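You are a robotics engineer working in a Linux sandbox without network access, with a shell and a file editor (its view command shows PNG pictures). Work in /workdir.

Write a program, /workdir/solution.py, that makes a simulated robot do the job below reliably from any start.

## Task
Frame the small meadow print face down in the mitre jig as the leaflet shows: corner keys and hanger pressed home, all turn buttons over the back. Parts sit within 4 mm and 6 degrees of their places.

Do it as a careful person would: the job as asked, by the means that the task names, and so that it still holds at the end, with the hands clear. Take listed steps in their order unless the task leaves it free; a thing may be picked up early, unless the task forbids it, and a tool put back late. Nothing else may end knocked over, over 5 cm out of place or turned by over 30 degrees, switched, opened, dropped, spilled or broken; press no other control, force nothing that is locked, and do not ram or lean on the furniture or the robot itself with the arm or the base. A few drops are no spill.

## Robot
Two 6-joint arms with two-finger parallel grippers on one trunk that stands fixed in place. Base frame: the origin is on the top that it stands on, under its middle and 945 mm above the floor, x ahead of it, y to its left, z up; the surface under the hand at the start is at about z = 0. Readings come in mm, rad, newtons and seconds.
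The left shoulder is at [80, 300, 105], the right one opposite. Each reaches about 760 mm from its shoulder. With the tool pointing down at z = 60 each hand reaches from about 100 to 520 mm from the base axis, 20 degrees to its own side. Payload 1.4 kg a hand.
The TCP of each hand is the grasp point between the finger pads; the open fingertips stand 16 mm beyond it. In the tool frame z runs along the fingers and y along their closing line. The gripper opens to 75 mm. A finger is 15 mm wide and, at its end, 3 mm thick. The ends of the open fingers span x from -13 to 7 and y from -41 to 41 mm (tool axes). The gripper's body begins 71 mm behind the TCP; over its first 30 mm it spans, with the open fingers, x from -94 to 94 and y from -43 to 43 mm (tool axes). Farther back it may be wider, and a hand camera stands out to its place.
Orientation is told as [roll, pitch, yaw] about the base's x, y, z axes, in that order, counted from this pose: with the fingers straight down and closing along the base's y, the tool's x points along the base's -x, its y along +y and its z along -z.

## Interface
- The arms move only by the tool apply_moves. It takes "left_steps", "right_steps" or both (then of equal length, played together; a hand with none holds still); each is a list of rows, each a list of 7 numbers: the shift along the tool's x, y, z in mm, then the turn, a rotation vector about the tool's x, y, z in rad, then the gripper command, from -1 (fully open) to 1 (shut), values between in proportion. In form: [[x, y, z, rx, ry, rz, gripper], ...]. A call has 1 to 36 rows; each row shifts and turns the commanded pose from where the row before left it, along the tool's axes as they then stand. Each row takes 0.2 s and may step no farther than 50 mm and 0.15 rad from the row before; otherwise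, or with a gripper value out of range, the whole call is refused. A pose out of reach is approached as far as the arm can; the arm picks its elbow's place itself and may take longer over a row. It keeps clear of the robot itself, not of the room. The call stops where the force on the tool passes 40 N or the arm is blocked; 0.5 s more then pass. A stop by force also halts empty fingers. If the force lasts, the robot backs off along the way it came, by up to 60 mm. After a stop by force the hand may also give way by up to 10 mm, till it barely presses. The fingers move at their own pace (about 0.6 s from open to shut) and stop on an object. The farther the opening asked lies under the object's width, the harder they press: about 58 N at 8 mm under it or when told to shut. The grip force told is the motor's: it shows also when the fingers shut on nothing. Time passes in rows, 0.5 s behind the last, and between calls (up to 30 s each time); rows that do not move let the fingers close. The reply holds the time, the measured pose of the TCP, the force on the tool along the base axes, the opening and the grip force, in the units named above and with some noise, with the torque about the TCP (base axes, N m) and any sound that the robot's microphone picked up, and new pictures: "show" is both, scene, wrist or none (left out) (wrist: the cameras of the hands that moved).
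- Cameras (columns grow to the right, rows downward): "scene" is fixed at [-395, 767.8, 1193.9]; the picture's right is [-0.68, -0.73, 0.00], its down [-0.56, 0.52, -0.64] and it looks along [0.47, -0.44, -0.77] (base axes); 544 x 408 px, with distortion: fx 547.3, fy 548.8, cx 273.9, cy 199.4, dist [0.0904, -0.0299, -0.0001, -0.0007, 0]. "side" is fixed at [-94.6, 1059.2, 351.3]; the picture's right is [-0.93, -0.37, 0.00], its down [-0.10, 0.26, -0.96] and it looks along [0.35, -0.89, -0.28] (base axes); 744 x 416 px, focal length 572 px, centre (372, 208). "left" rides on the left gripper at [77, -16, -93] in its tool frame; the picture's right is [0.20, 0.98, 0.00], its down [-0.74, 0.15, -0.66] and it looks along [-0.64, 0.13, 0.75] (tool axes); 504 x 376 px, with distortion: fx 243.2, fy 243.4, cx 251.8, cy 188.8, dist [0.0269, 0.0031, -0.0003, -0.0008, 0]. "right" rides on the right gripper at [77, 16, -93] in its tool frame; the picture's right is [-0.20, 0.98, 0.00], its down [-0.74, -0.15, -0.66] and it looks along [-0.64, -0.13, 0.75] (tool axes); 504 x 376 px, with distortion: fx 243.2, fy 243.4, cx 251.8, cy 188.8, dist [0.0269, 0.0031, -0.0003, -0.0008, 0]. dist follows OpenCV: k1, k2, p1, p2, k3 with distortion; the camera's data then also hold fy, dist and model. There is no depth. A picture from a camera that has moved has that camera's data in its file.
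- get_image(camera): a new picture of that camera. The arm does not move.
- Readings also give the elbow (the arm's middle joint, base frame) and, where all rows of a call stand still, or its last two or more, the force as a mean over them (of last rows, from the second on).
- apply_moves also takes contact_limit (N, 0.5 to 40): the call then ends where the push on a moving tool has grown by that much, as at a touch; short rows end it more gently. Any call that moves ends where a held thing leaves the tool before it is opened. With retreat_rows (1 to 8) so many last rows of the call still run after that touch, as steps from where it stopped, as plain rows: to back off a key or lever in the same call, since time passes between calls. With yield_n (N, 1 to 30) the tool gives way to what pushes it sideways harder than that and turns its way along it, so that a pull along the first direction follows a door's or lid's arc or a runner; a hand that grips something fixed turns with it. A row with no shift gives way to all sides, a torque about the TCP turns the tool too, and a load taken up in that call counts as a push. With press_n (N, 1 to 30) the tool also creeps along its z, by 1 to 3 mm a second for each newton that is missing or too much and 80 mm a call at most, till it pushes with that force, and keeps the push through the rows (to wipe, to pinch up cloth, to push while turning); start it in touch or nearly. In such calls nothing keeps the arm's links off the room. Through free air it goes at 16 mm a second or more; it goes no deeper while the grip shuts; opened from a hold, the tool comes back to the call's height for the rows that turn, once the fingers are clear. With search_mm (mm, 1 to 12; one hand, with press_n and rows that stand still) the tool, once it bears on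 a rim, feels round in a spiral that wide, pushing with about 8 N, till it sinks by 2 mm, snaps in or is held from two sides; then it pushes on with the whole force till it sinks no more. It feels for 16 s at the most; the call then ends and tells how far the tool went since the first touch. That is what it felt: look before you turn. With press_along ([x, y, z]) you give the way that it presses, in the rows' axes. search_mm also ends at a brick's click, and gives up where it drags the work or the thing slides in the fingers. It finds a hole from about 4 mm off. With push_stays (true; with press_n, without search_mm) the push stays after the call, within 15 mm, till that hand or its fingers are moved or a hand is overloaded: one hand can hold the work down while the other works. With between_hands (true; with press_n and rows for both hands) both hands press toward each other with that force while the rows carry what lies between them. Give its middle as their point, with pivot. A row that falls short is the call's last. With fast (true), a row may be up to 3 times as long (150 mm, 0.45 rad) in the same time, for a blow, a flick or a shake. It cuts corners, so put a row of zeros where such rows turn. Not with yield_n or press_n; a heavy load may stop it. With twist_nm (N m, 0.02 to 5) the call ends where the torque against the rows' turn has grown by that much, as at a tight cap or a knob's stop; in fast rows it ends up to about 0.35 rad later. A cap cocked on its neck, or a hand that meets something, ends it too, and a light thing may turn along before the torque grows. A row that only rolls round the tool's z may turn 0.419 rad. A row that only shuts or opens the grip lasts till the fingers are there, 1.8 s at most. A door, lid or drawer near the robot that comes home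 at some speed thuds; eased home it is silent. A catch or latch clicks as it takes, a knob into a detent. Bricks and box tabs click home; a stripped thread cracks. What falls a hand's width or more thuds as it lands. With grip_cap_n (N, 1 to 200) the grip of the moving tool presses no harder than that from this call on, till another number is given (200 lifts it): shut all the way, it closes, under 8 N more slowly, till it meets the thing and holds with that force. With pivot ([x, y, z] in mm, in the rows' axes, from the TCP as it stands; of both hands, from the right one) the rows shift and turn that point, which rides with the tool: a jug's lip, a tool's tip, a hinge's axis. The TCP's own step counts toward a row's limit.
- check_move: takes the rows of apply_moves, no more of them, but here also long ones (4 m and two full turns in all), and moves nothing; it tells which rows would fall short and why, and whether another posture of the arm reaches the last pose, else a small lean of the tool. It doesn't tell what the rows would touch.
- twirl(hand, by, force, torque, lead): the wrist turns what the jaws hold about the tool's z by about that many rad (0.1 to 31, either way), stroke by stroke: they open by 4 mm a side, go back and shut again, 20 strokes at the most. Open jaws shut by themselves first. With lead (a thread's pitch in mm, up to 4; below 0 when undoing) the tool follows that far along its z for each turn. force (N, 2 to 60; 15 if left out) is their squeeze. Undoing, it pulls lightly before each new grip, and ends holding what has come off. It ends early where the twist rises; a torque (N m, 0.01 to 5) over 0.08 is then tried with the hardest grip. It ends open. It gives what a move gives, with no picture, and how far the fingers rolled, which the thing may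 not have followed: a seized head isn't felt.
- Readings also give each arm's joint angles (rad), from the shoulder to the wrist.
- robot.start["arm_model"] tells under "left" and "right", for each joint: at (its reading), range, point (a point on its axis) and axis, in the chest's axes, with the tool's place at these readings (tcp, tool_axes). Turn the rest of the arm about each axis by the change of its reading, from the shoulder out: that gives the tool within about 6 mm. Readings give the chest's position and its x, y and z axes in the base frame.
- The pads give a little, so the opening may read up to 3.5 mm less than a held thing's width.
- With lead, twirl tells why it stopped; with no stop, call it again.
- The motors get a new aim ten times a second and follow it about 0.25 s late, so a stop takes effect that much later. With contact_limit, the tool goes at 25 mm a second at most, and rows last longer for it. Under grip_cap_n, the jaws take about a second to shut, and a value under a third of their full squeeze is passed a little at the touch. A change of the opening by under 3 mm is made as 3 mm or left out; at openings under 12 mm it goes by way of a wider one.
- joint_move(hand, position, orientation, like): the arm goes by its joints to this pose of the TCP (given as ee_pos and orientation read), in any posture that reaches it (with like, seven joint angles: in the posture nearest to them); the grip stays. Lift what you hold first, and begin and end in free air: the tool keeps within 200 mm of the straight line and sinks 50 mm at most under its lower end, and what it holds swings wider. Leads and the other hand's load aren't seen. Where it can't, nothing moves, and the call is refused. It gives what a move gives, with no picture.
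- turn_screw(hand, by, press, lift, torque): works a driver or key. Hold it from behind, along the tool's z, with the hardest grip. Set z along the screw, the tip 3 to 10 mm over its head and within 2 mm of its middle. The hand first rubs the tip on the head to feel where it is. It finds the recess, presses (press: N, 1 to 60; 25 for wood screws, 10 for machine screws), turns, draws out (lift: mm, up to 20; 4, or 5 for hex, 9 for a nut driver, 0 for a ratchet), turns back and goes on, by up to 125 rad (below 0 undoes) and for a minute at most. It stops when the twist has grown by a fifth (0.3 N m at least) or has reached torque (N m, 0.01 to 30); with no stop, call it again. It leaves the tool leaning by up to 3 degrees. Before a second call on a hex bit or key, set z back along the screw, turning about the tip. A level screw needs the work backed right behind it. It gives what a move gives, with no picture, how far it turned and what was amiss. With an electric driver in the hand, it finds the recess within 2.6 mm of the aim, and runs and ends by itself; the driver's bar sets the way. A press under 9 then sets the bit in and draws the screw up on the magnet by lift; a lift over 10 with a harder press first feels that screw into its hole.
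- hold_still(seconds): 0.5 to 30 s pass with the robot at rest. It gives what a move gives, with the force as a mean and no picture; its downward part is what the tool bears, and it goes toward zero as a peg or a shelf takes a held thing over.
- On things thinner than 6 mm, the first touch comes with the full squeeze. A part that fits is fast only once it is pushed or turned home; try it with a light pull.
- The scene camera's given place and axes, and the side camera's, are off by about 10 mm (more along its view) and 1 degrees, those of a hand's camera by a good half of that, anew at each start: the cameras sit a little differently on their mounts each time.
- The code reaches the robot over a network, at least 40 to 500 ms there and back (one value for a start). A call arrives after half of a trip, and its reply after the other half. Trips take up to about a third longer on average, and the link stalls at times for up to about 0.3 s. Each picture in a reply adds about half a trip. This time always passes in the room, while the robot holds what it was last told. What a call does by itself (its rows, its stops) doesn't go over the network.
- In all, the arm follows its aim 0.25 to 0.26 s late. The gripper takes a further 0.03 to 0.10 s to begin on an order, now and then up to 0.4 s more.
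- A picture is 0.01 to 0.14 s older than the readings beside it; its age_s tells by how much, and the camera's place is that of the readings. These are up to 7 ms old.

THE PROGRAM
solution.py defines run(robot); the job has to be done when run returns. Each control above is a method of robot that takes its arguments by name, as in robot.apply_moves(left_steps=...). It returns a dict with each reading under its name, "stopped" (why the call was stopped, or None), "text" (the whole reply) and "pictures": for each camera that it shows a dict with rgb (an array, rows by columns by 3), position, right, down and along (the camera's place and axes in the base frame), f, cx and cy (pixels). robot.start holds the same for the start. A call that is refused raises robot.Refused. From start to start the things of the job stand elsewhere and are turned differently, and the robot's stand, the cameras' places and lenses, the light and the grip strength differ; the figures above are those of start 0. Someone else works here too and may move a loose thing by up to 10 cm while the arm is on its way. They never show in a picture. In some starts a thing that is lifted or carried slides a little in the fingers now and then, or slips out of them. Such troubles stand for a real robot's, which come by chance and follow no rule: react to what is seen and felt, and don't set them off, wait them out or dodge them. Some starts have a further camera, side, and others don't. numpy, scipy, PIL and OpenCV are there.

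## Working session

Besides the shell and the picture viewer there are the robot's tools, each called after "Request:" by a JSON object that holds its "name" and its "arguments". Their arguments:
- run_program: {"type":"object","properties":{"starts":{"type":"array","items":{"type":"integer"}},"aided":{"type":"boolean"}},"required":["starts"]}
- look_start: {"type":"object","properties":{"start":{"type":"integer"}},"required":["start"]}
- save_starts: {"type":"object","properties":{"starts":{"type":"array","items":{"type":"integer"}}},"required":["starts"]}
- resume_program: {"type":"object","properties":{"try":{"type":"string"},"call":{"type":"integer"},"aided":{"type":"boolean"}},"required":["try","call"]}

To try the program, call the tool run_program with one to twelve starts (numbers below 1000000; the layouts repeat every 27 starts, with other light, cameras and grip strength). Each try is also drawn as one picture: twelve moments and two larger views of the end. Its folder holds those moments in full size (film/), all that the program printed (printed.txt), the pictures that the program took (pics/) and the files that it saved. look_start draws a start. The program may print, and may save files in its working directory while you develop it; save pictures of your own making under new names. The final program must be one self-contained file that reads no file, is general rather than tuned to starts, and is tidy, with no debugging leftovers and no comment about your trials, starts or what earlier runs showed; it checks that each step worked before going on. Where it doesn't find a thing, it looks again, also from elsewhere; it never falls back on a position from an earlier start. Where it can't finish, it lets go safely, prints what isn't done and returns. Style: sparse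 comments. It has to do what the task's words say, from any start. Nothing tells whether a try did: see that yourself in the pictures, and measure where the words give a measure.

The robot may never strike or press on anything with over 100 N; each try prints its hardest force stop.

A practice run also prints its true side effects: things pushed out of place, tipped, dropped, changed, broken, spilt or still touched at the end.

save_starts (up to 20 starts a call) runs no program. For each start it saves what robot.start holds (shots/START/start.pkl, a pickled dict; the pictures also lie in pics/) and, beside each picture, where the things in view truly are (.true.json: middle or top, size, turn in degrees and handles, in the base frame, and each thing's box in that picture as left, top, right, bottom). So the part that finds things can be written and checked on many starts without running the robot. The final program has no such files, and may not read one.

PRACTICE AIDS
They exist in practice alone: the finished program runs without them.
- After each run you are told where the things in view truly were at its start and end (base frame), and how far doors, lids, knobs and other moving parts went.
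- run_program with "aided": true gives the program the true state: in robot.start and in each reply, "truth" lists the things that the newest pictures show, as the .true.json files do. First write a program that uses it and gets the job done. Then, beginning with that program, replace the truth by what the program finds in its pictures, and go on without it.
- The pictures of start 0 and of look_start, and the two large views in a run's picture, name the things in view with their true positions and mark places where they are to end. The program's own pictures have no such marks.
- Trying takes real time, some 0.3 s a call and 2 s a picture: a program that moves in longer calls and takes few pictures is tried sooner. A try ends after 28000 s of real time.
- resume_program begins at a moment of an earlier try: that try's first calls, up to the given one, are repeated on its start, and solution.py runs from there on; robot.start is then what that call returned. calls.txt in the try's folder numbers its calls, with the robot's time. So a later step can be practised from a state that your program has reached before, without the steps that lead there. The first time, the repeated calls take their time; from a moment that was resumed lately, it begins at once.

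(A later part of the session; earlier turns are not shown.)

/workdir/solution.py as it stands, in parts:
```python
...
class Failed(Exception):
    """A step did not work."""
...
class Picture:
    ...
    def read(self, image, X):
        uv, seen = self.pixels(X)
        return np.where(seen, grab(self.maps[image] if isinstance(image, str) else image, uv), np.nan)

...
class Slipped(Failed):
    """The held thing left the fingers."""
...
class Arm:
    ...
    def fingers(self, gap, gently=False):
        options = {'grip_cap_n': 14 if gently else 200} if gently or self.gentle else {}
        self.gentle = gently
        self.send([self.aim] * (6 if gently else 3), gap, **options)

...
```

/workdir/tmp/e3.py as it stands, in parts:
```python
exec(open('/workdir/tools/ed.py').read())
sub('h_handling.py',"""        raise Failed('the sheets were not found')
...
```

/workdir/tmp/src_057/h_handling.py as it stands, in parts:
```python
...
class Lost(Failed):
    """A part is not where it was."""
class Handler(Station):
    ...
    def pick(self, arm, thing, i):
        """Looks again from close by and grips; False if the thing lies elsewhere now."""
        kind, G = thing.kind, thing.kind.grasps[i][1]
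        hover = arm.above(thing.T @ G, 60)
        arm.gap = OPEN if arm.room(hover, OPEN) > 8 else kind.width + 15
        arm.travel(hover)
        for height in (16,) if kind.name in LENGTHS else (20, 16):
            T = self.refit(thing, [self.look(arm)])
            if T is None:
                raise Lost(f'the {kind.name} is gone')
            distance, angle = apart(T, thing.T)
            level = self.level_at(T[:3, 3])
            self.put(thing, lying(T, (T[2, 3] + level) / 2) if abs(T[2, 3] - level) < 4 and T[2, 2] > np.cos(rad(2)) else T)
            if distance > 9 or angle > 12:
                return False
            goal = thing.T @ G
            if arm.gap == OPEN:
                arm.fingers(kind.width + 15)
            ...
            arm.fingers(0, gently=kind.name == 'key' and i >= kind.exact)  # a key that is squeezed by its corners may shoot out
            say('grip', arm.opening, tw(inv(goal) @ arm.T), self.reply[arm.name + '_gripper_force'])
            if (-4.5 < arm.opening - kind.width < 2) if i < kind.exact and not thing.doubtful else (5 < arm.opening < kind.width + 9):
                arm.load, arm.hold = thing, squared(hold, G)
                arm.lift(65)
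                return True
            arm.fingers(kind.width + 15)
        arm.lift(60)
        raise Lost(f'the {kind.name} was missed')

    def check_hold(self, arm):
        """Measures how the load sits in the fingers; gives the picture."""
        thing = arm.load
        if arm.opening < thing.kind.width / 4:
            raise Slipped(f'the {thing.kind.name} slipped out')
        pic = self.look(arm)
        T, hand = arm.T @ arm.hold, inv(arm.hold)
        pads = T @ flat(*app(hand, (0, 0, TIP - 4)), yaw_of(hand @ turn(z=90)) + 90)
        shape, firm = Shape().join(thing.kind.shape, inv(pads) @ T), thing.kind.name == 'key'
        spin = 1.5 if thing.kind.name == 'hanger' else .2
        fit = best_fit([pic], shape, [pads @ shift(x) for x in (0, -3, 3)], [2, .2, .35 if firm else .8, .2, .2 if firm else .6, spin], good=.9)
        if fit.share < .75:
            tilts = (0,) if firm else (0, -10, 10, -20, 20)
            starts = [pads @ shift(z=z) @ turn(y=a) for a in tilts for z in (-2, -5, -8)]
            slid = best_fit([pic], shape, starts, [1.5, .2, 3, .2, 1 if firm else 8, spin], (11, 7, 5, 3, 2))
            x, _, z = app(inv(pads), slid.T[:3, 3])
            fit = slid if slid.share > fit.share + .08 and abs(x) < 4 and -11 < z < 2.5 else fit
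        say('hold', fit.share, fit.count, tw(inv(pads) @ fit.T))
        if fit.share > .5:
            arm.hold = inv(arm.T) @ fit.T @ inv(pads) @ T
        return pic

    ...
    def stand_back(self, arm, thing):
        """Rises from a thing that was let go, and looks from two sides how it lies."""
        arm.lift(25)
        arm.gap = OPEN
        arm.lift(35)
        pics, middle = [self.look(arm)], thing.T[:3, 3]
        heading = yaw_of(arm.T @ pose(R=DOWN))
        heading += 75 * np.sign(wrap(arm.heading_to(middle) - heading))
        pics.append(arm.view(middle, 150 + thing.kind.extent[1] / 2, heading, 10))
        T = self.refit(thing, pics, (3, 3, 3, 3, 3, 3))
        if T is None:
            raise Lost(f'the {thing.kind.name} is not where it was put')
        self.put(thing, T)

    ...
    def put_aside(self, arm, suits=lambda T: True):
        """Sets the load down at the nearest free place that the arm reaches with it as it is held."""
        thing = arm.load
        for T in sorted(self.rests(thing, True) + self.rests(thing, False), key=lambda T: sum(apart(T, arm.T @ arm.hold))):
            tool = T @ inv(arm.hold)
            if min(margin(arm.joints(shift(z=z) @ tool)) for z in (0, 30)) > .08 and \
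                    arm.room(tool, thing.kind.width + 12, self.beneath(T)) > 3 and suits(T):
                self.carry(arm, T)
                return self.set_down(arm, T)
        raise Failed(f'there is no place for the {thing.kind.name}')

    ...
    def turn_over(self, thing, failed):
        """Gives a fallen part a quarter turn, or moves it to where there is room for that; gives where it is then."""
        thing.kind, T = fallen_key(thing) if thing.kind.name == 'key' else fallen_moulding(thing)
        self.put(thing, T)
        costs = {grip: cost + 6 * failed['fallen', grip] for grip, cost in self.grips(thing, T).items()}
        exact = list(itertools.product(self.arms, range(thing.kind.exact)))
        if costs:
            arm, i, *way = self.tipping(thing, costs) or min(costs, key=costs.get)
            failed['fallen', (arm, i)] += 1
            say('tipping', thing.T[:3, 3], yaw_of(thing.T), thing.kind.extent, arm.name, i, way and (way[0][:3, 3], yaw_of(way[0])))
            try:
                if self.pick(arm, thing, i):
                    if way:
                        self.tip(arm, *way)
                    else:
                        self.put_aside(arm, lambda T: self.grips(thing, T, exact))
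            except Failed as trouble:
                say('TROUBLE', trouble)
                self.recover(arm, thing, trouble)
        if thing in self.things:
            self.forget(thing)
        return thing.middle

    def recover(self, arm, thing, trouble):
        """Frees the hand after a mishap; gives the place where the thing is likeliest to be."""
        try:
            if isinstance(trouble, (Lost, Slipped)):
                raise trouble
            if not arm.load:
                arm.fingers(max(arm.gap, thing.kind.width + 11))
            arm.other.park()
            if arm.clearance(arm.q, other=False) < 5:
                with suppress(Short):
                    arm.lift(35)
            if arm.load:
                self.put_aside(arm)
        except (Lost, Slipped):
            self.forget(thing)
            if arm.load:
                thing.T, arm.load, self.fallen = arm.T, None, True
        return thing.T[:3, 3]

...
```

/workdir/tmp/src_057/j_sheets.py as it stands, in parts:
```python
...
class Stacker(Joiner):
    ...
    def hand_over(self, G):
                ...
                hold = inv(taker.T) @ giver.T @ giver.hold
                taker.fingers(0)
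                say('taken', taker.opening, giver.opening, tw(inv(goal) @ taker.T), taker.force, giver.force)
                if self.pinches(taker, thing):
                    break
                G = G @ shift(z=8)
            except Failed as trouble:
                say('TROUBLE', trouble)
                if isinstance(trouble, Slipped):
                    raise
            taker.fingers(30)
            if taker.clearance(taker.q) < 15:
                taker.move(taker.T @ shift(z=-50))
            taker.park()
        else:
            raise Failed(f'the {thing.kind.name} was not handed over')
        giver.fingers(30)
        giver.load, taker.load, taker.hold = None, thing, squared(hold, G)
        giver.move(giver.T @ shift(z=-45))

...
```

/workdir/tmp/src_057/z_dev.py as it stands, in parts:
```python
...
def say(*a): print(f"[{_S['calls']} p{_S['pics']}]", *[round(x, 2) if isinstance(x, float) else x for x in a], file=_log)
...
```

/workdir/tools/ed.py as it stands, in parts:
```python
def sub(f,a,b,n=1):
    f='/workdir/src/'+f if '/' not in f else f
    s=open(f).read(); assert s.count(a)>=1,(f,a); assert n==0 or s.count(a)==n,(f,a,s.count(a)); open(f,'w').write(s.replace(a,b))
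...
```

```bash
cd /workdir && python - <<'EOF'
exec(open('tools/ed.py').read())
sub('src/h_handling.py',"""gives the place where the thing is likeliest to be.\"\"\"
""","""gives the place where the thing is likeliest to be.\"\"\"
        print(f'Recovering: {trouble}.')
""")
f='src/j_sheets.py'
sub(f,"""                say('TROUBLE', trouble)
                arm.load, self.racked""","""                say('TROUBLE', trouble)
                print(f'Recovering: {trouble}.')
                arm.load, self.racked""")
sub(f,"""                if isinstance(trouble, Slipped):
                    raise
            taker.fingers(30)""","""                if isinstance(trouble, Slipped):
                    raise
                print(f'Recovering: {trouble}.')
            taker.fingers(30)""")
f='src/h_handling.py'
sub(f,"raise Lost(f'the {kind.name} is gone')","raise Lost(f'the {kind.name} part is not where it was')")
sub(f,"raise Lost(f'the {kind.name} was missed')","raise Lost(f'the {kind.name} part was missed')")
sub(f,"raise Slipped(f'the {thing.kind.name} slipped out')","raise Slipped(f'the {thing.kind.name} part slipped out')")
sub(f,"raise Lost(f'the {thing.kind.name} is not where it was put')","raise Lost(f'the {thing.kind.name} part is not where it was put')")
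sub(f,"raise Failed(f'there is no place for the {thing.kind.name}')","raise Failed(f'there is no place for the {thing.kind.name} part')")
EOF
./build.sh && python tools/unused.py; diff tmp/final_057.py solution.py; cp solution.py tmp/final_058.py; rm -rf tmp/src_058; cp -r src tmp/src_058
```

```text
2260 solution.py
unused def run
longest 145 29
1551c1551
<                 raise Lost(f'the {kind.name} is gone')
---
>                 raise Lost(f'the {kind.name} part is not where it was')
1573c1573
<         raise Lost(f'the {kind.name} was missed')
---
>         raise Lost(f'the {kind.name} part was missed')
1579c1579
<             raise Slipped(f'the {thing.kind.name} slipped out')
---
>             raise Slipped(f'the {thing.kind.name} part slipped out')
1624c1624
<             raise Lost(f'the {thing.kind.name} is not where it was put')
---
>             raise Lost(f'the {thing.kind.name} part is not where it was put')
1663c1663
<         raise Failed(f'there is no place for the {thing.kind.name}')
---
>         raise Failed(f'there is no place for the {thing.kind.name} part')
1725a1726
>         print(f'Recovering: {trouble}.')
1952a1954
>                 print(f'Recovering: {trouble}.')
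2004a2007
>                 print(f'Recovering: {trouble}.')
```

Request:
{"name": "run_program", "arguments": {"starts": [1020,1022,1023,1024,1025,1026,1027,1028,1029,1030]}}

```text
start 1020: the program ran to its end; ended at 1673 s after 833 calls; force stops 0; side effects: none; picture: runs/058_start1020/film.png
truly, at the start (base frame, mm): long walnut moulding middle [205.0, 153.0, 11.0], turned -179.0 degrees; short walnut moulding middle [316.0, 332.0, 11.0], turned -13.0 degrees; long walnut moulding middle [388.0, 459.0, 11.0], turned 177.0 degrees; short walnut moulding middle [468.0, 185.0, 11.0], turned -2.0 degrees; acrylic glazing middle [488.0, -380.0, 70.0], turned -5.0 degrees; window mount middle [481.0, -452.0, 70.0], turned -5.0 degrees; small meadow print middle [491.0, -344.0, 70.0], turned -5.0 degrees; foam filler sheet middle [484.0, -417.0, 70.0], turned -5.0 degrees; hardboard back middle [478.0, -491.0, 70.0], turned -5.0 degrees; dovetail key middle [374.0, -243.0, 8.0], turned 56.0 degrees; dovetail key middle [255.0, -361.0, 8.0], turned -75.0 degrees; dovetail key middle [240.0, -514.0, 8.0], turned 109.0 degrees; dovetail key middle [270.0, -458.0, 8.0], turned -47.0 degrees; press-on hanger middle [147.0, -269.0, 5.0], turned -175.0 degrees; third turn button middle [326.0, 331.0, 26.0], turned to 0.0 degrees (shut 0.0, open 110.0); sixth turn button middle [478.0, 187.0, 26.0], turned to 0.0 degrees (shut 0.0, open 110.0)
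truly, at the end (base frame, mm): long walnut moulding middle [374.0, -85.0, 23.0], turned 90.0 degrees; short walnut moulding middle [300.0, -185.0, 23.0], turned 0.0 degrees; long walnut moulding middle [226.0, -86.0, 23.0], turned -90.0 degrees; short walnut moulding middle [301.0, 14.0, 23.0], turned 180.0 degrees; acrylic glazing middle [300.0, -85.0, 21.0], turned -91.0 degrees; window mount middle [300.0, -86.0, 23.0], turned -91.0 degrees; small meadow print middle [300.0, -86.0, 25.0], turned -91.0 degrees; foam filler sheet middle [300.0, -86.0, 28.0], turned -91.0 degrees; hardboard back middle [300.0, -86.0, 35.0], turned -91.0 degrees; dovetail key middle [225.0, -185.0, 28.0], turned -179.0 degrees; dovetail key middle [375.0, 15.0, 28.0], turned -1.0 degrees; dovetail key middle [226.0, 14.0, 28.0], turned -89.0 degrees; dovetail key middle [374.0, -185.0, 28.0], turned -89.0 degrees; press-on hanger middle [332.0, -86.0, 38.0], turned -90.0 degrees; wave print middle [293.0, 585.0, 21.0], turned -90.0 degrees; third turn button middle [300.0, -173.0, 38.0], turned to 89.4 degrees (shut 0.0, open 110.0)
truly, parts that move: third turn button turns from 0 (shut) to 110 (open) degrees: 0 at the start, 0 to 89.4 on the way, 89.4 at the end; sixth turn button turns from 0 (shut) to 110 (open) degrees: 0 at the start, 0 to 89.6 on the way, 89.6 at the end; fifth turn button turns from 0 (shut) to 110 (open) degrees: 0 at the start, 0 to 89.5 on the way, 89.5 at the end; first turn button turns from 0 (shut) to 110 (open) degrees: 0 at the start, 0 to 89.8 on the way, 89.8 at the end; second turn button turns from 0 (shut) to 110 (open) degrees: 0 at the start, 0 to 90.2 on the way, 90.2 at the end; fourth turn button turns from 0 (shut) to 110 (open) degrees: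 0 at the start, 0 to 89.5 on the way, 89.5 at the end
The print is framed.

start 1022: the program ran to its end; ended at 1486 s after 910 calls; force stops 0; side effects: none; picture: runs/058_start1022/film.png
truly, at the start (base frame, mm): long walnut moulding middle [361.0, 375.0, 11.0], turned 3.0 degrees; short walnut moulding middle [281.0, 550.0, 11.0], turned -4.0 degrees; long walnut moulding middle [380.0, 619.0, 11.0], turned 0.0 degrees; short walnut moulding middle [286.0, 469.0, 11.0], turned -1.0 degrees; acrylic glazing middle [479.0, -174.0, 70.0], turned 3.0 degrees; window mount middle [482.0, -244.0, 70.0], turned 3.0 degrees; small meadow print middle [477.0, -138.0, 70.0], turned 3.0 degrees; foam filler sheet middle [480.0, -211.0, 70.0], turned 3.0 degrees; hardboard back middle [484.0, -285.0, 70.0], turned 3.0 degrees; dovetail key middle [299.0, -306.0, 8.0], turned 162.0 degrees; dovetail key middle [326.0, -140.0, 8.0], turned -113.0 degrees; dovetail key middle [414.0, -397.0, 8.0], turned 148.0 degrees; dovetail key middle [216.0, -91.0, 8.0], turned 157.0 degrees; press-on hanger middle [254.0, -363.0, 5.0], turned 165.0 degrees; second turn button middle [411.0, 380.0, 26.0], turned to 0.0 degrees (shut 0.0, open 110.0); first turn button middle [332.0, 376.0, 26.0], turned to 0.0 degrees (shut 0.0, open 110.0)
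truly, at the end (base frame, mm): long walnut moulding middle [374.0, 115.0, 23.0], turned 90.0 degrees; short walnut moulding middle [300.0, 15.0, 23.0], turned 0.0 degrees; long walnut moulding middle [226.0, 115.0, 23.0], turned -90.0 degrees; short walnut moulding middle [299.0, 215.0, 23.0], turned -180.0 degrees; acrylic glazing middle [299.0, 114.0, 21.0], turned -90.0 degrees; window mount middle [300.0, 114.0, 23.0], turned -90.0 degrees; small meadow print middle [299.0, 114.0, 25.0], turned -90.0 degrees; foam filler sheet middle [300.0, 114.0, 28.0], turned -90.0 degrees; hardboard back middle [300.0, 116.0, 35.0], turned -90.0 degrees; dovetail key middle [225.0, 215.0, 28.0], turned 90.0 degrees; dovetail key middle [374.0, 15.0, 28.0], turned 89.0 degrees; dovetail key middle [374.0, 215.0, 28.0], turned 1.0 degrees; press-on hanger middle [331.0, 116.0, 38.0], turned -90.0 degrees; sixth turn button middle [299.0, 202.0, 38.0], turned to 89.5 degrees (shut 0.0, open 110.0); fourth turn button middle [238.0, 154.0, 38.0], turned to 90.6 degrees (shut 0.0, open 110.0); second turn button middle [362.0, 154.0, 38.0], turned to 89.5 degrees (shut 0.0, open 110.0)
truly, parts that move: second turn button turns from 0 (shut) to 110 (open) degrees: 0 at the start, 0 to 89.5 on the way, 89.5 at the end; first turn button turns from 0 (shut) to 110 (open) degrees: 0 at the start, 0 to 89.8 on the way, 89.8 at the end; sixth turn button turns from 0 (shut) to 110 (open) degrees: 0 at the start, 0 to 89.5 on the way, 89.5 at the end; third turn button turns from 0 (shut) to 110 (open) degrees: 0 at the start, 0 to 89.3 on the way, 89.3 at the end; fourth turn button turns from 0 (shut) to 110 (open) degrees: 0 at the start, 0 to 90.6 on the way, 90.6 at the end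; fifth turn button turns from 0 (shut) to 110 (open) degrees: 0 at the start, 0 to 90.9 on the way, 90.9 at the end
Recovering: the key part is not where it was.
The print is framed.

start 1023: the program ran to its end; ended at 1730 s after 992 calls; force stops 0; side effects: none; picture: runs/058_start1023/film.png
truly, at the start (base frame, mm): long walnut moulding middle [268.0, 130.0, 11.0], turned 160.0 degrees; short walnut moulding middle [342.0, 254.0, 11.0], turned -2.0 degrees; long walnut moulding middle [365.0, 361.0, 11.0], turned 0.0 degrees; short walnut moulding middle [437.0, 442.0, 11.0], turned 2.0 degrees; acrylic glazing middle [395.0, -449.0, 70.0], turned -17.0 degrees; window mount middle [374.0, -518.0, 70.0], turned -17.0 degrees; small meadow print middle [405.0, -414.0, 70.0], turned -17.0 degrees; foam filler sheet middle [384.0, -485.0, 70.0], turned -17.0 degrees; hardboard back middle [363.0, -556.0, 70.0], turned -17.0 degrees; dovetail key middle [218.0, -335.0, 8.0], turned 152.0 degrees; dovetail key middle [144.0, -484.0, 8.0], turned -156.0 degrees; dovetail key middle [253.0, -382.0, 8.0], turned 124.0 degrees; dovetail key middle [381.0, -248.0, 8.0], turned -78.0 degrees; press-on hanger middle [107.0, -151.0, 5.0], turned -43.0 degrees; third turn button middle [352.0, 256.0, 26.0], turned to 0.0 degrees (shut 0.0, open 110.0); fifth turn button middle [415.0, 363.0, 26.0], turned to 0.0 degrees (shut 0.0, open 110.0)
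truly, at the end (base frame, mm): long walnut moulding middle [374.0, -85.0, 23.0], turned 90.0 degrees; short walnut moulding middle [299.0, -185.0, 23.0], turned 0.0 degrees; long walnut moulding middle [226.0, -86.0, 23.0], turned -90.0 degrees; short walnut moulding middle [301.0, 15.0, 23.0], turned 180.0 degrees; acrylic glazing middle [300.0, -84.0, 21.0], turned -90.0 degrees; window mount middle [301.0, -86.0, 23.0], turned -90.0 degrees; small meadow print middle [300.0, -86.0, 25.0], turned -91.0 degrees; foam filler sheet middle [300.0, -86.0, 28.0], turned -90.0 degrees; hardboard back middle [300.0, -86.0, 35.0], turned -90.0 degrees; dovetail key middle [374.0, -185.0, 28.0], turned -90.0 degrees; dovetail key middle [375.0, 15.0, 28.0], turned 0.0 degrees; dovetail key middle [225.0, -185.0, 28.0], turned -1.0 degrees; dovetail key middle [225.0, 14.0, 28.0], turned 91.0 degrees; press-on hanger middle [331.0, -86.0, 38.0], turned -90.0 degrees; wave print middle [293.0, 585.0, 21.0], turned -90.0 degrees; slotted sheet holder middle [384.0, -485.0, 13.0], turned -107.0 degrees
truly, parts that move: third turn button turns from 0 (shut) to 110 (open) degrees: 0 at the start, 0 to 89.7 on the way, 89.7 at the end; fifth turn button turns from 0 (shut) to 110 (open) degrees: 0 at the start, 0 to 89.8 on the way, 89.8 at the end; fourth turn button turns from 0 (shut) to 110 (open) degrees: 0 at the start, 0 to 89.5 on the way, 89.5 at the end; second turn button turns from 0 (shut) to 110 (open) degrees: 0 at the start, 0 to 89.8 on the way, 89.8 at the end; first turn button turns from 0 (shut) to 110 (open) degrees: 0 at the start, 0 to 89.8 on the way, 89.8 at the end; sixth turn button turns from 0 (shut) to 110 (open) degrees: 0 at the start, 0 to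 89.6 on the way, 89.6 at the end
The print is framed.

start 1024: the program ran to its end; ended at 1533 s after 907 calls; force stops 0; side effects: none; picture: runs/058_start1024/film.png
truly, at the start (base frame, mm): long walnut moulding middle [286.0, 215.0, 11.0], turned 10.0 degrees; short walnut moulding middle [279.0, 320.0, 11.0], turned -4.0 degrees; long walnut moulding middle [339.0, 390.0, 11.0], turned -8.0 degrees; short walnut moulding middle [201.0, 104.0, 11.0], turned -4.0 degrees; acrylic glazing middle [471.0, -420.0, 70.0], turned -21.0 degrees; window mount middle [445.0, -487.0, 70.0], turned -21.0 degrees; small meadow print middle [484.0, -386.0, 70.0], turned -21.0 degrees; foam filler sheet middle [458.0, -455.0, 70.0], turned -21.0 degrees; hardboard back middle [431.0, -524.0, 70.0], turned -21.0 degrees; dovetail key middle [269.0, -325.0, 8.0], turned -49.0 degrees; dovetail key middle [183.0, -339.0, 8.0], turned 164.0 degrees; dovetail key middle [254.0, -229.0, 8.0], turned -30.0 degrees; dovetail key middle [153.0, -224.0, 8.0], turned -49.0 degrees; press-on hanger middle [212.0, -565.0, 5.0], turned 165.0 degrees; fifth turn button middle [389.0, 385.0, 26.0], turned to 0.0 degrees (shut 0.0, open 110.0); second turn button middle [335.0, 226.0, 26.0], turned to 0.0 degrees (shut 0.0, open 110.0)
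truly, at the end (base frame, mm): long walnut moulding middle [226.0, -85.0, 23.0], turned -90.0 degrees; short walnut moulding middle [300.0, 15.0, 23.0], turned 180.0 degrees; long walnut moulding middle [374.0, -85.0, 23.0], turned 90.0 degrees; short walnut moulding middle [300.0, -184.0, 23.0], turned 0.0 degrees; acrylic glazing middle [300.0, -86.0, 21.0], turned -91.0 degrees; window mount middle [300.0, -86.0, 23.0], turned -90.0 degrees; small meadow print middle [300.0, -84.0, 25.0], turned -90.0 degrees; foam filler sheet middle [301.0, -86.0, 28.0], turned -90.0 degrees; hardboard back middle [299.0, -86.0, 35.0], turned -90.0 degrees; dovetail key middle [225.0, -185.0, 28.0], turned -180.0 degrees; dovetail key middle [375.0, -185.0, 28.0], turned -89.0 degrees; press-on hanger middle [330.0, -86.0, 38.0], turned -90.0 degrees; wave print middle [293.0, 585.0, 21.0], turned -90.0 degrees; sixth turn button middle [300.0, -172.0, 38.0], turned to 89.2 degrees (shut 0.0, open 110.0); bow print middle [293.0, 675.0, 21.0], turned -90.0 degrees; slotted sheet holder middle [458.0, -455.0, 13.0], turned -111.0 degrees
truly, parts that move: fifth turn button turns from 0 (shut) to 110 (open) degrees: 0 at the start, 0 to 89.7 on the way, 89.7 at the end; second turn button turns from 0 (shut) to 110 (open) degrees: 0 at the start, 0 to 89.6 on the way, 89.6 at the end; fourth turn button turns from 0 (shut) to 110 (open) degrees: 0 at the start, 0 to 89.7 on the way, 89.7 at the end; third turn button turns from 0 (shut) to 110 (open) degrees: 0 at the start, 0 to 89.8 on the way, 89.8 at the end; first turn button turns from 0 (shut) to 110 (open) degrees: 0 at the start, 0 to 89.3 on the way, 89.3 at the end; sixth turn button turns from 0 (shut) to 110 (open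) degrees: 0 at the start, 0 to 89.2 on the way, 89.2 at the end
Recovering: the key part is not where it was.
The print is framed.

start 1025: the program ran to its end; ended at 1580 s after 884 calls; force stops 0; side effects: none; picture: runs/058_start1025/film.png
truly, at the start (base frame, mm): long walnut moulding middle [254.0, 304.0, 11.0], turned -5.0 degrees; short walnut moulding middle [358.0, 503.0, 11.0], turned 2.0 degrees; long walnut moulding middle [366.0, 580.0, 11.0], turned -165.0 degrees; short walnut moulding middle [277.0, 401.0, 11.0], turned -7.0 degrees; acrylic glazing middle [484.0, -213.0, 70.0], turned -21.0 degrees; window mount middle [457.0, -280.0, 70.0], turned -21.0 degrees; small meadow print middle [497.0, -180.0, 70.0], turned -21.0 degrees; foam filler sheet middle [470.0, -248.0, 70.0], turned -21.0 degrees; hardboard back middle [443.0, -317.0, 70.0], turned -21.0 degrees; dovetail key middle [317.0, -222.0, 8.0], turned -32.0 degrees; dovetail key middle [175.0, -306.0, 8.0], turned -10.0 degrees; dovetail key middle [202.0, -249.0, 8.0], turned 7.0 degrees; dovetail key middle [287.0, -313.0, 8.0], turned -91.0 degrees; press-on hanger middle [246.0, -187.0, 5.0], turned 85.0 degrees; second turn button middle [303.0, 301.0, 26.0], turned to 0.0 degrees (shut 0.0, open 110.0); sixth turn button middle [288.0, 402.0, 26.0], turned to 0.0 degrees (shut 0.0, open 110.0)
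truly, at the end (base frame, mm): long walnut moulding middle [226.0, 115.0, 23.0], turned -90.0 degrees; short walnut moulding middle [300.0, 15.0, 23.0], turned 0.0 degrees; long walnut moulding middle [374.0, 114.0, 23.0], turned 90.0 degrees; short walnut moulding middle [299.0, 214.0, 23.0], turned -180.0 degrees; acrylic glazing middle [299.0, 113.0, 21.0], turned -90.0 degrees; window mount middle [299.0, 113.0, 23.0], turned -90.0 degrees; small meadow print middle [298.0, 113.0, 25.0], turned -90.0 degrees; foam filler sheet middle [300.0, 113.0, 28.0], turned -90.0 degrees; hardboard back middle [298.0, 113.0, 35.0], turned -90.0 degrees; dovetail key middle [225.0, 15.0, 28.0], turned 0.0 degrees; dovetail key middle [225.0, 215.0, 28.0], turned 90.0 degrees; dovetail key middle [374.0, 215.0, 28.0], turned 180.0 degrees; dovetail key middle [374.0, 14.0, 28.0], turned -90.0 degrees; press-on hanger middle [330.0, 113.0, 38.0], turned -89.0 degrees; sixth turn button middle [299.0, 202.0, 38.0], turned to 89.9 degrees (shut 0.0, open 110.0); first turn button middle [238.0, 154.0, 38.0], turned to 89.5 degrees (shut 0.0, open 110.0)
truly, parts that move: second turn button turns from 0 (shut) to 110 (open) degrees: 0 at the start, 0 to 89.6 on the way, 89.6 at the end; sixth turn button turns from 0 (shut) to 110 (open) degrees: 0 at the start, 0 to 89.9 on the way, 89.9 at the end; first turn button turns from 0 (shut) to 110 (open) degrees: 0 at the start, 0 to 89.5 on the way, 89.5 at the end; third turn button turns from 0 (shut) to 110 (open) degrees: 0 at the start, 0 to 89.8 on the way, 89.8 at the end; fourth turn button turns from 0 (shut) to 110 (open) degrees: 0 at the start, 0 to 90.2 on the way, 90.2 at the end; fifth turn button turns from 0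 (shut) to 110 (open) degrees: 0 at the start, 0 to 89.4 on the way, 89.4 at the end
The print is framed.

start 1026: the program ran to its end; ended at 1629 s after 999 calls; force stops 0; side effects: none; picture: runs/058_start1026/film.png
truly, at the start (base frame, mm): long walnut moulding middle [353.0, 373.0, 11.0], turned -3.0 degrees; short walnut moulding middle [117.0, 434.0, 11.0], turned -170.0 degrees; long walnut moulding middle [257.0, 590.0, 11.0], turned 18.0 degrees; short walnut moulding middle [236.0, 303.0, 11.0], turned -171.0 degrees; acrylic glazing middle [468.0, -185.0, 70.0], turned -4.0 degrees; window mount middle [462.0, -256.0, 70.0], turned -4.0 degrees; small meadow print middle [470.0, -149.0, 70.0], turned -4.0 degrees; foam filler sheet middle [465.0, -222.0, 70.0], turned -4.0 degrees; hardboard back middle [459.0, -296.0, 70.0], turned -4.0 degrees; dovetail key middle [119.0, 3.0, 8.0], turned 127.0 degrees; dovetail key middle [128.0, -182.0, 8.0], turned 106.0 degrees; dovetail key middle [328.0, -236.0, 8.0], turned -19.0 degrees; dovetail key middle [249.0, -56.0, 8.0], turned -85.0 degrees; press-on hanger middle [384.0, -360.0, 5.0], turned -82.0 degrees; second turn button middle [403.0, 373.0, 26.0], turned to 0.0 degrees (shut 0.0, open 110.0); first turn button middle [324.0, 377.0, 26.0], turned to 0.0 degrees (shut 0.0, open 110.0)
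truly, at the end (base frame, mm): long walnut moulding middle [374.0, 115.0, 23.0], turned 90.0 degrees; short walnut moulding middle [301.0, 215.0, 23.0], turned 180.0 degrees; long walnut moulding middle [226.0, 115.0, 23.0], turned -90.0 degrees; short walnut moulding middle [300.0, 15.0, 23.0], turned 0.0 degrees; acrylic glazing middle [301.0, 116.0, 21.0], turned -90.0 degrees; window mount middle [300.0, 115.0, 23.0], turned -90.0 degrees; small meadow print middle [300.0, 115.0, 25.0], turned -90.0 degrees; foam filler sheet middle [301.0, 115.0, 28.0], turned -90.0 degrees; hardboard back middle [299.0, 116.0, 35.0], turned -90.0 degrees; dovetail key middle [226.0, 215.0, 28.0], turned 90.0 degrees; dovetail key middle [374.0, 15.0, 28.0], turned 90.0 degrees; dovetail key middle [375.0, 215.0, 28.0], turned 1.0 degrees; press-on hanger middle [331.0, 116.0, 38.0], turned -89.0 degrees; third turn button middle [301.0, 202.0, 38.0], turned to 90.2 degrees (shut 0.0, open 110.0); fourth turn button middle [238.0, 154.0, 38.0], turned to 89.8 degrees (shut 0.0, open 110.0); second turn button middle [362.0, 154.0, 38.0], turned to 89.8 degrees (shut 0.0, open 110.0)
truly, parts that move: second turn button turns from 0 (shut) to 110 (open) degrees: 0 at the start, 0 to 89.8 on the way, 89.8 at the end; first turn button turns from 0 (shut) to 110 (open) degrees: 0 at the start, 0 to 89.5 on the way, 89.5 at the end; third turn button turns from 0 (shut) to 110 (open) degrees: 0 at the start, 0 to 90.2 on the way, 90.2 at the end; fourth turn button turns from 0 (shut) to 110 (open) degrees: 0 at the start, 0 to 89.8 on the way, 89.8 at the end; sixth turn button turns from 0 (shut) to 110 (open) degrees: 0 at the start, 0 to 89.5 on the way, 89.5 at the end;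 fifth turn button turns from 0 (shut) to 110 (open) degrees: 0 at the start, 0 to 89.6 on the way, 89.6 at the end
The print is framed.

start 1027: the program ran to its end; ended at 1514 s after 920 calls; force stops 0; side effects: none; picture: runs/058_start1027/film.png
truly, at the start (base frame, mm): long walnut moulding middle [264.0, 86.0, 11.0], turned 8.0 degrees; short walnut moulding middle [497.0, 304.0, 11.0], turned 8.0 degrees; long walnut moulding middle [309.0, 456.0, 11.0], turned 13.0 degrees; short walnut moulding middle [319.0, 229.0, 11.0], turned -5.0 degrees; acrylic glazing middle [478.0, -409.0, 70.0], turned 14.0 degrees; window mount middle [496.0, -479.0, 70.0], turned 14.0 degrees; small meadow print middle [469.0, -375.0, 70.0], turned 14.0 degrees; foam filler sheet middle [487.0, -446.0, 70.0], turned 14.0 degrees; hardboard back middle [506.0, -517.0, 70.0], turned 14.0 degrees; dovetail key middle [177.0, -503.0, 8.0], turned 178.0 degrees; dovetail key middle [217.0, -246.0, 8.0], turned 38.0 degrees; dovetail key middle [262.0, -472.0, 8.0], turned 22.0 degrees; dovetail key middle [285.0, -312.0, 8.0], turned 165.0 degrees; press-on hanger middle [350.0, -568.0, 5.0], turned -145.0 degrees; sixth turn button middle [329.0, 230.0, 26.0], turned to 0.0 degrees (shut 0.0, open 110.0); third turn button middle [507.0, 307.0, 26.0], turned to 0.0 degrees (shut 0.0, open 110.0)
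truly, at the end (base frame, mm): long walnut moulding middle [374.0, -85.0, 23.0], turned 90.0 degrees; short walnut moulding middle [300.0, 15.0, 23.0], turned 180.0 degrees; long walnut moulding middle [226.0, -85.0, 23.0], turned -90.0 degrees; short walnut moulding middle [300.0, -185.0, 23.0], turned 0.0 degrees; acrylic glazing middle [301.0, -86.0, 21.0], turned -90.0 degrees; window mount middle [300.0, -86.0, 23.0], turned -91.0 degrees; small meadow print middle [300.0, -85.0, 25.0], turned -91.0 degrees; foam filler sheet middle [299.0, -86.0, 28.0], turned -90.0 degrees; hardboard back middle [299.0, -86.0, 35.0], turned -90.0 degrees; dovetail key middle [225.0, 15.0, 28.0], turned 90.0 degrees; dovetail key middle [226.0, -185.0, 28.0], turned 0.0 degrees; dovetail key middle [375.0, 15.0, 28.0], turned -180.0 degrees; dovetail key middle [375.0, -185.0, 28.0], turned 90.0 degrees; press-on hanger middle [331.0, -86.0, 38.0], turned -89.0 degrees; wave print middle [293.0, 585.0, 21.0], turned -90.0 degrees; bow print middle [293.0, 675.0, 21.0], turned -90.0 degrees
truly, parts that move: sixth turn button turns from 0 (shut) to 110 (open) degrees: 0 at the start, 0 to 89.7 on the way, 89.7 at the end; third turn button turns from 0 (shut) to 110 (open) degrees: 0 at the start, 0 to 89.7 on the way, 89.7 at the end; fourth turn button turns from 0 (shut) to 110 (open) degrees: 0 at the start, 0 to 89.3 on the way, 89.3 at the end; fifth turn button turns from 0 (shut) to 110 (open) degrees: 0 at the start, 0 to 89.4 on the way, 89.4 at the end; first turn button turns from 0 (shut) to 110 (open) degrees: 0 at the start, 0 to 90 on the way, 90 at the end; second turn button turns from 0 (shut) to 110 (open) degrees: 0 at the start, 0 to 90.1 on the way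, 89.9 at the end
The print is framed.

start 1028: the program ran to its end; ended at 1599 s after 922 calls; force stops 0; side effects: none; picture: runs/058_start1028/film.png
truly, at the start (base frame, mm): long walnut moulding middle [313.0, 233.0, 11.0], turned -6.0 degrees; short walnut moulding middle [356.0, 306.0, 11.0], turned -1.0 degrees; long walnut moulding middle [399.0, 440.0, 11.0], turned -30.0 degrees; short walnut moulding middle [250.0, 127.0, 11.0], turned 10.0 degrees; acrylic glazing middle [464.0, -398.0, 70.0], turned 18.0 degrees; window mount middle [485.0, -467.0, 70.0], turned 18.0 degrees; small meadow print middle [453.0, -364.0, 70.0], turned 18.0 degrees; foam filler sheet middle [475.0, -434.0, 70.0], turned 18.0 degrees; hardboard back middle [497.0, -504.0, 70.0], turned 18.0 degrees; dovetail key middle [335.0, -472.0, 8.0], turned -69.0 degrees; dovetail key middle [248.0, -455.0, 8.0], turned 114.0 degrees; dovetail key middle [111.0, -184.0, 8.0], turned 1.0 degrees; dovetail key middle [391.0, -238.0, 8.0], turned 142.0 degrees; press-on hanger middle [118.0, -528.0, 5.0], turned 91.0 degrees; third turn button middle [367.0, 308.0, 26.0], turned to 0.0 degrees (shut 0.0, open 110.0); second turn button middle [362.0, 231.0, 26.0], turned to 0.0 degrees (shut 0.0, open 110.0)
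truly, at the end (base frame, mm): long walnut moulding middle [226.0, -86.0, 23.0], turned -90.0 degrees; short walnut moulding middle [301.0, 14.0, 23.0], turned 180.0 degrees; long walnut moulding middle [374.0, -86.0, 23.0], turned 90.0 degrees; short walnut moulding middle [300.0, -185.0, 23.0], turned 0.0 degrees; acrylic glazing middle [301.0, -85.0, 21.0], turned -91.0 degrees; window mount middle [299.0, -87.0, 23.0], turned -90.0 degrees; small meadow print middle [300.0, -86.0, 25.0], turned -90.0 degrees; foam filler sheet middle [300.0, -86.0, 28.0], turned -90.0 degrees; hardboard back middle [300.0, -87.0, 35.0], turned -90.0 degrees; dovetail key middle [226.0, 14.0, 28.0], turned 91.0 degrees; dovetail key middle [375.0, 15.0, 28.0], turned 180.0 degrees; dovetail key middle [374.0, -186.0, 28.0], turned 91.0 degrees; press-on hanger middle [331.0, -87.0, 38.0], turned -89.0 degrees; wave print middle [293.0, 585.0, 21.0], turned -90.0 degrees; bow print middle [293.0, 675.0, 21.0], turned -90.0 degrees; sixth turn button middle [300.0, -173.0, 38.0], turned to 89.7 degrees (shut 0.0, open 110.0)
truly, parts that move: third turn button turns from 0 (shut) to 110 (open) degrees: 0 at the start, 0 to 90 on the way, 90 at the end; second turn button turns from 0 (shut) to 110 (open) degrees: 0 at the start, 0 to 89.9 on the way, 89.9 at the end; fourth turn button turns from 0 (shut) to 110 (open) degrees: 0 at the start, 0 to 90 on the way, 90 at the end; first turn button turns from 0 (shut) to 110 (open) degrees: 0 at the start, 0 to 89.7 on the way, 89.7 at the end; sixth turn button turns from 0 (shut) to 110 (open) degrees: 0 at the start, 0 to 89.7 on the way, 89.7 at the end; fifth turn button turns from 0 (shut) to 110 (open) degrees: 0 at the start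, 0 to 90.3 on the way, 90.3 at the end
Recovering: the short part is not where it was.
The print is framed.

start 1029: the program ran to its end; ended at 1465 s after 894 calls; force stops 0; side effects: none; picture: runs/058_start1029/film.png
truly, at the start (base frame, mm): long walnut moulding middle [334.0, 416.0, 11.0], turned -10.0 degrees; short walnut moulding middle [303.0, 492.0, 11.0], turned 3.0 degrees; long walnut moulding middle [348.0, 594.0, 11.0], turned -27.0 degrees; short walnut moulding middle [252.0, 339.0, 11.0], turned -178.0 degrees; acrylic glazing middle [436.0, -223.0, 70.0], turned 0.0 degrees; window mount middle [436.0, -295.0, 70.0], turned 0.0 degrees; small meadow print middle [436.0, -187.0, 70.0], turned 0.0 degrees; foam filler sheet middle [436.0, -260.0, 70.0], turned 0.0 degrees; hardboard back middle [435.0, -334.0, 70.0], turned 0.0 degrees; dovetail key middle [383.0, -390.0, 8.0], turned -86.0 degrees; dovetail key middle [333.0, -74.0, 8.0], turned -151.0 degrees; dovetail key middle [196.0, -358.0, 8.0], turned -151.0 degrees; dovetail key middle [404.0, -50.0, 8.0], turned 144.0 degrees; press-on hanger middle [152.0, -269.0, 5.0], turned -74.0 degrees; second turn button middle [383.0, 409.0, 26.0], turned to 0.0 degrees (shut 0.0, open 110.0); first turn button middle [305.0, 423.0, 26.0], turned to 0.0 degrees (shut 0.0, open 110.0)
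truly, at the end (base frame, mm): long walnut moulding middle [226.0, 115.0, 23.0], turned -90.0 degrees; short walnut moulding middle [300.0, 15.0, 23.0], turned 0.0 degrees; long walnut moulding middle [374.0, 115.0, 23.0], turned 90.0 degrees; short walnut moulding middle [300.0, 215.0, 23.0], turned 180.0 degrees; acrylic glazing middle [299.0, 114.0, 21.0], turned -90.0 degrees; window mount middle [299.0, 114.0, 23.0], turned -90.0 degrees; small meadow print middle [300.0, 114.0, 25.0], turned -90.0 degrees; foam filler sheet middle [300.0, 114.0, 28.0], turned -90.0 degrees; hardboard back middle [299.0, 114.0, 35.0], turned -90.0 degrees; dovetail key middle [225.0, 15.0, 28.0], turned -179.0 degrees; dovetail key middle [374.0, 215.0, 28.0], turned 2.0 degrees; dovetail key middle [374.0, 15.0, 28.0], turned -90.0 degrees; dovetail key middle [225.0, 215.0, 28.0], turned -89.0 degrees; press-on hanger middle [330.0, 114.0, 38.0], turned -90.0 degrees; sixth turn button middle [300.0, 203.0, 38.0], turned to 89.9 degrees (shut 0.0, open 110.0); first turn button middle [238.0, 154.0, 38.0], turned to 89.3 degrees (shut 0.0, open 110.0)
truly, parts that move: second turn button turns from 0 (shut) to 110 (open) degrees: 0 at the start, 0 to 89.3 on the way, 89.3 at the end; first turn button turns from 0 (shut) to 110 (open) degrees: 0 at the start, 0 to 89.3 on the way, 89.3 at the end; sixth turn button turns from 0 (shut) to 110 (open) degrees: 0 at the start, 0 to 89.9 on the way, 89.9 at the end; third turn button turns from 0 (shut) to 110 (open) degrees: 0 at the start, 0 to 89.4 on the way, 89.4 at the end; fourth turn button turns from 0 (shut) to 110 (open) degrees: 0 at the start, 0 to 89.7 on the way, 89.7 at the end; fifth turn button turns from 0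 (shut) to 110 (open) degrees: 0 at the start, 0 to 89.5 on the way, 89.5 at the end
Recovering: the key part is not where it was.
The print is framed.

start 1030: the program ran to its end; ended at 1731 s after 982 calls; force stops 0; side effects: none; picture: runs/058_start1030/film.png
truly, at the start (base frame, mm): long walnut moulding middle [283.0, 107.0, 11.0], turned -167.0 degrees; short walnut moulding middle [359.0, 297.0, 11.0], turned 0.0 degrees; long walnut moulding middle [323.0, 399.0, 11.0], turned -27.0 degrees; short walnut moulding middle [333.0, 209.0, 11.0], turned -161.0 degrees; acrylic glazing middle [440.0, -385.0, 70.0], turned 0.0 degrees; window mount middle [440.0, -457.0, 70.0], turned 0.0 degrees; small meadow print middle [440.0, -349.0, 70.0], turned 0.0 degrees; foam filler sheet middle [440.0, -422.0, 70.0], turned 0.0 degrees; hardboard back middle [440.0, -497.0, 70.0], turned 0.0 degrees; dovetail key middle [309.0, -443.0, 8.0], turned 95.0 degrees; dovetail key middle [283.0, -283.0, 8.0], turned 89.0 degrees; dovetail key middle [174.0, -334.0, 8.0], turned 98.0 degrees; dovetail key middle [297.0, -593.0, 8.0], turned -50.0 degrees; press-on hanger middle [124.0, -475.0, 5.0], turned 156.0 degrees; third turn button middle [369.0, 299.0, 26.0], turned to 0.0 degrees (shut 0.0, open 110.0); fifth turn button middle [368.0, 378.0, 26.0], turned to 0.0 degrees (shut 0.0, open 110.0)
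truly, at the end (base frame, mm): long walnut moulding middle [374.0, -85.0, 23.0], turned 90.0 degrees; short walnut moulding middle [300.0, -185.0, 23.0], turned 0.0 degrees; long walnut moulding middle [226.0, -85.0, 23.0], turned -90.0 degrees; short walnut moulding middle [301.0, 15.0, 23.0], turned 180.0 degrees; acrylic glazing middle [299.0, -86.0, 21.0], turned -90.0 degrees; window mount middle [301.0, -84.0, 23.0], turned -90.0 degrees; small meadow print middle [301.0, -86.0, 25.0], turned -90.0 degrees; foam filler sheet middle [300.0, -86.0, 28.0], turned -90.0 degrees; hardboard back middle [302.0, -86.0, 35.0], turned -90.0 degrees; dovetail key middle [225.0, -185.0, 28.0], turned -178.0 degrees; dovetail key middle [375.0, 15.0, 28.0], turned -179.0 degrees; dovetail key middle [226.0, 15.0, 28.0], turned 91.0 degrees; dovetail key middle [375.0, -185.0, 28.0], turned -89.0 degrees; press-on hanger middle [333.0, -86.0, 38.0], turned -90.0 degrees; wave print middle [293.0, 585.0, 21.0], turned -90.0 degrees; third turn button middle [300.0, -173.0, 38.0], turned to 89.4 degrees (shut 0.0, open 110.0)
truly, parts that move: third turn button turns from 0 (shut) to 110 (open) degrees: 0 at the start, 0 to 89.4 on the way, 89.4 at the end; fifth turn button turns from 0 (shut) to 110 (open) degrees: 0 at the start, 0 to 89.6 on the way, 89.6 at the end; fourth turn button turns from 0 (shut) to 110 (open) degrees: 0 at the start, 0 to 89.9 on the way, 89.9 at the end; sixth turn button turns from 0 (shut) to 110 (open) degrees: 0 at the start, 0 to 89.6 on the way, 89.6 at the end; second turn button turns from 0 (shut) to 110 (open) degrees: 0 at the start, 0 to 90.4 on the way, 90.4 at the end; first turn button turns from 0 (shut) to 110 (open) degrees: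 0 at the start, 0 to 89.9 on the way, 89.8 at the end
The print is framed.
```

```bash
cd /workdir && rm -f tmp/a.png && python - <<'EOF'
import glob,cv2,numpy as np
rows=[]
for s in 1022,1024,1026,1028:
    fs=sorted(glob.glob(f'runs/058_start{s}/pics/*.png'),key=lambda f:int(f.split('/')[-1].split('_')[0]))
    ims=[np.ascontiguousarray(cv2.imread(fs[i])[::-1,::-1]) for i in (-6,-4,-2,-1)]
    cv2.putText(ims[0],str(s),(8,30),0,1,(0,0,255),2); rows.append(np.hstack(ims))
cv2.imwrite('tmp/a.png',cv2.resize(np.vstack(rows),None,fx=.7,fy=.7,interpolation=cv2.INTER_AREA))
EOF
cmp solution.py tmp/final_058.py && echo same; grep -nE "say\(|checkpoint|DEV|truth|open\(|pickle" solution.py; grep -nE "#" solution.py | grep -v -- "-----" | cut -c1-170
```

```text
same
334:                    weights += list(1 / (.1 * np.bincount(i[ok])[i[ok]] + .2))  # the points of one edge err together
673:    # clearance
700:    # rows
841:    # planning
931:    # looking
1103:        self.doubtful = doubtful  # it may have fallen over
1139:    excess = max(0, np.degrees(np.arcsin(-thing.T[2, 2])) - 26)  # the closing fingers turn it by this much
1477:        if thing.kind.name == 'hanger':  # its two holes make it look much the same either way round
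1566:            arm.fingers(0, gently=kind.name == 'key' and i >= kind.exact)  # a key that is squeezed by its corners may shoot out
1759:            self.search(wanted, near, spread, 8 if self.loose(*wanted) else 28)  # parts that touch show once one of them is gone
1793:                if self.snapped:  # it is fast by now, and must not be lifted again
1851:            if stay > height:  # an early touch: the load hangs farther along the camera's ray than it seemed
1903:        self.fallen = True  # a key that has to be sought again may have been knocked over
```

View /workdir/tmp/a.png

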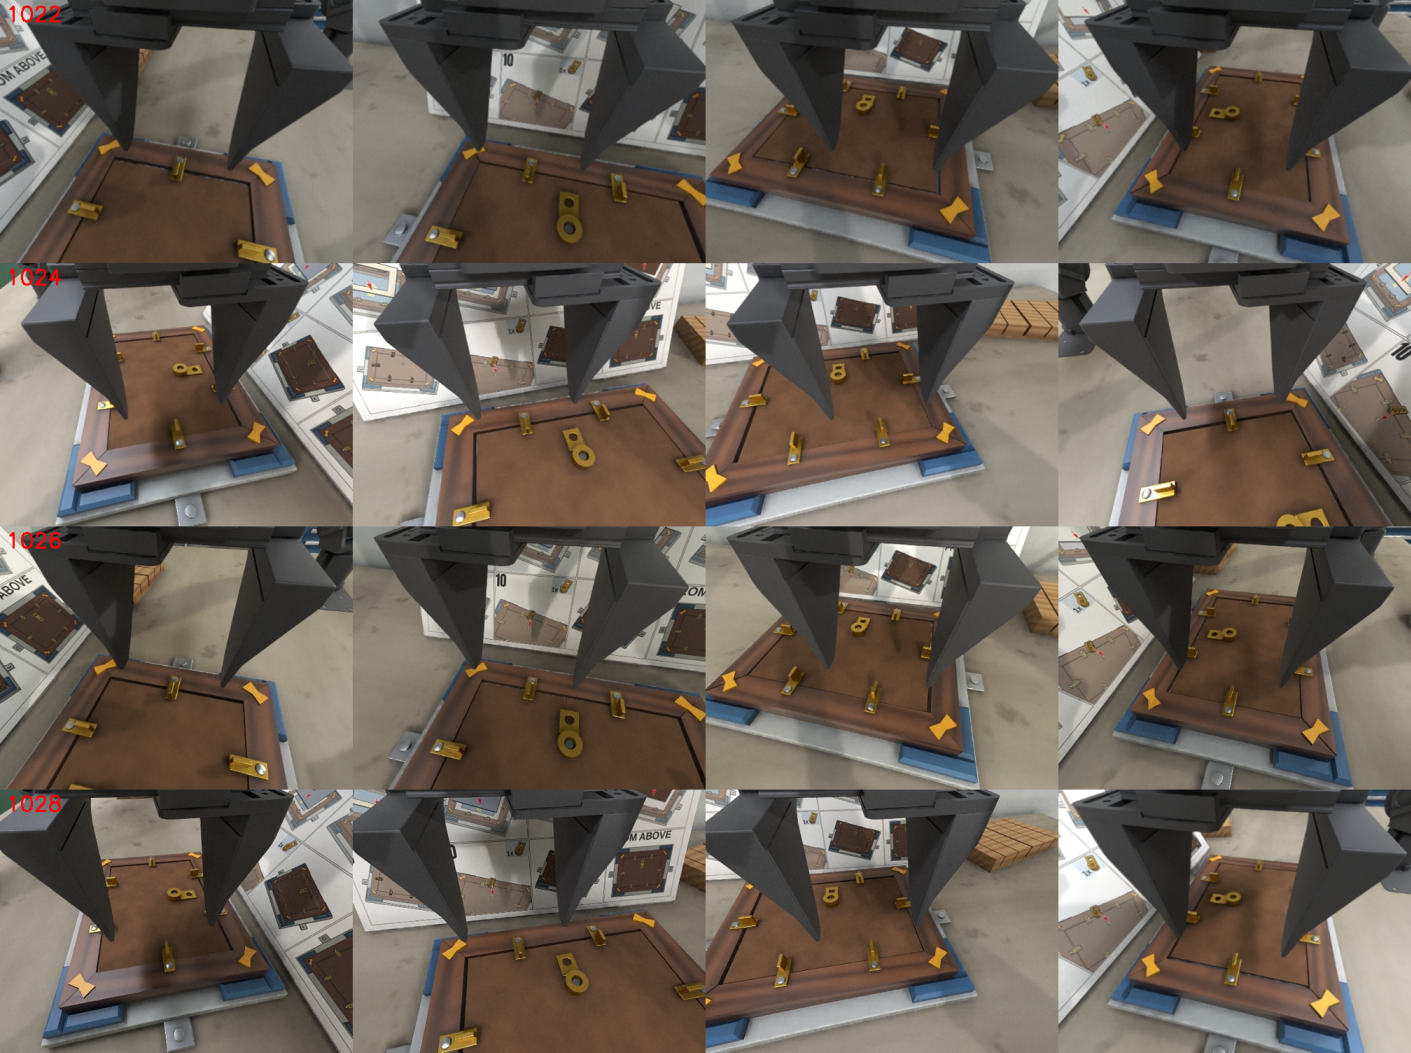

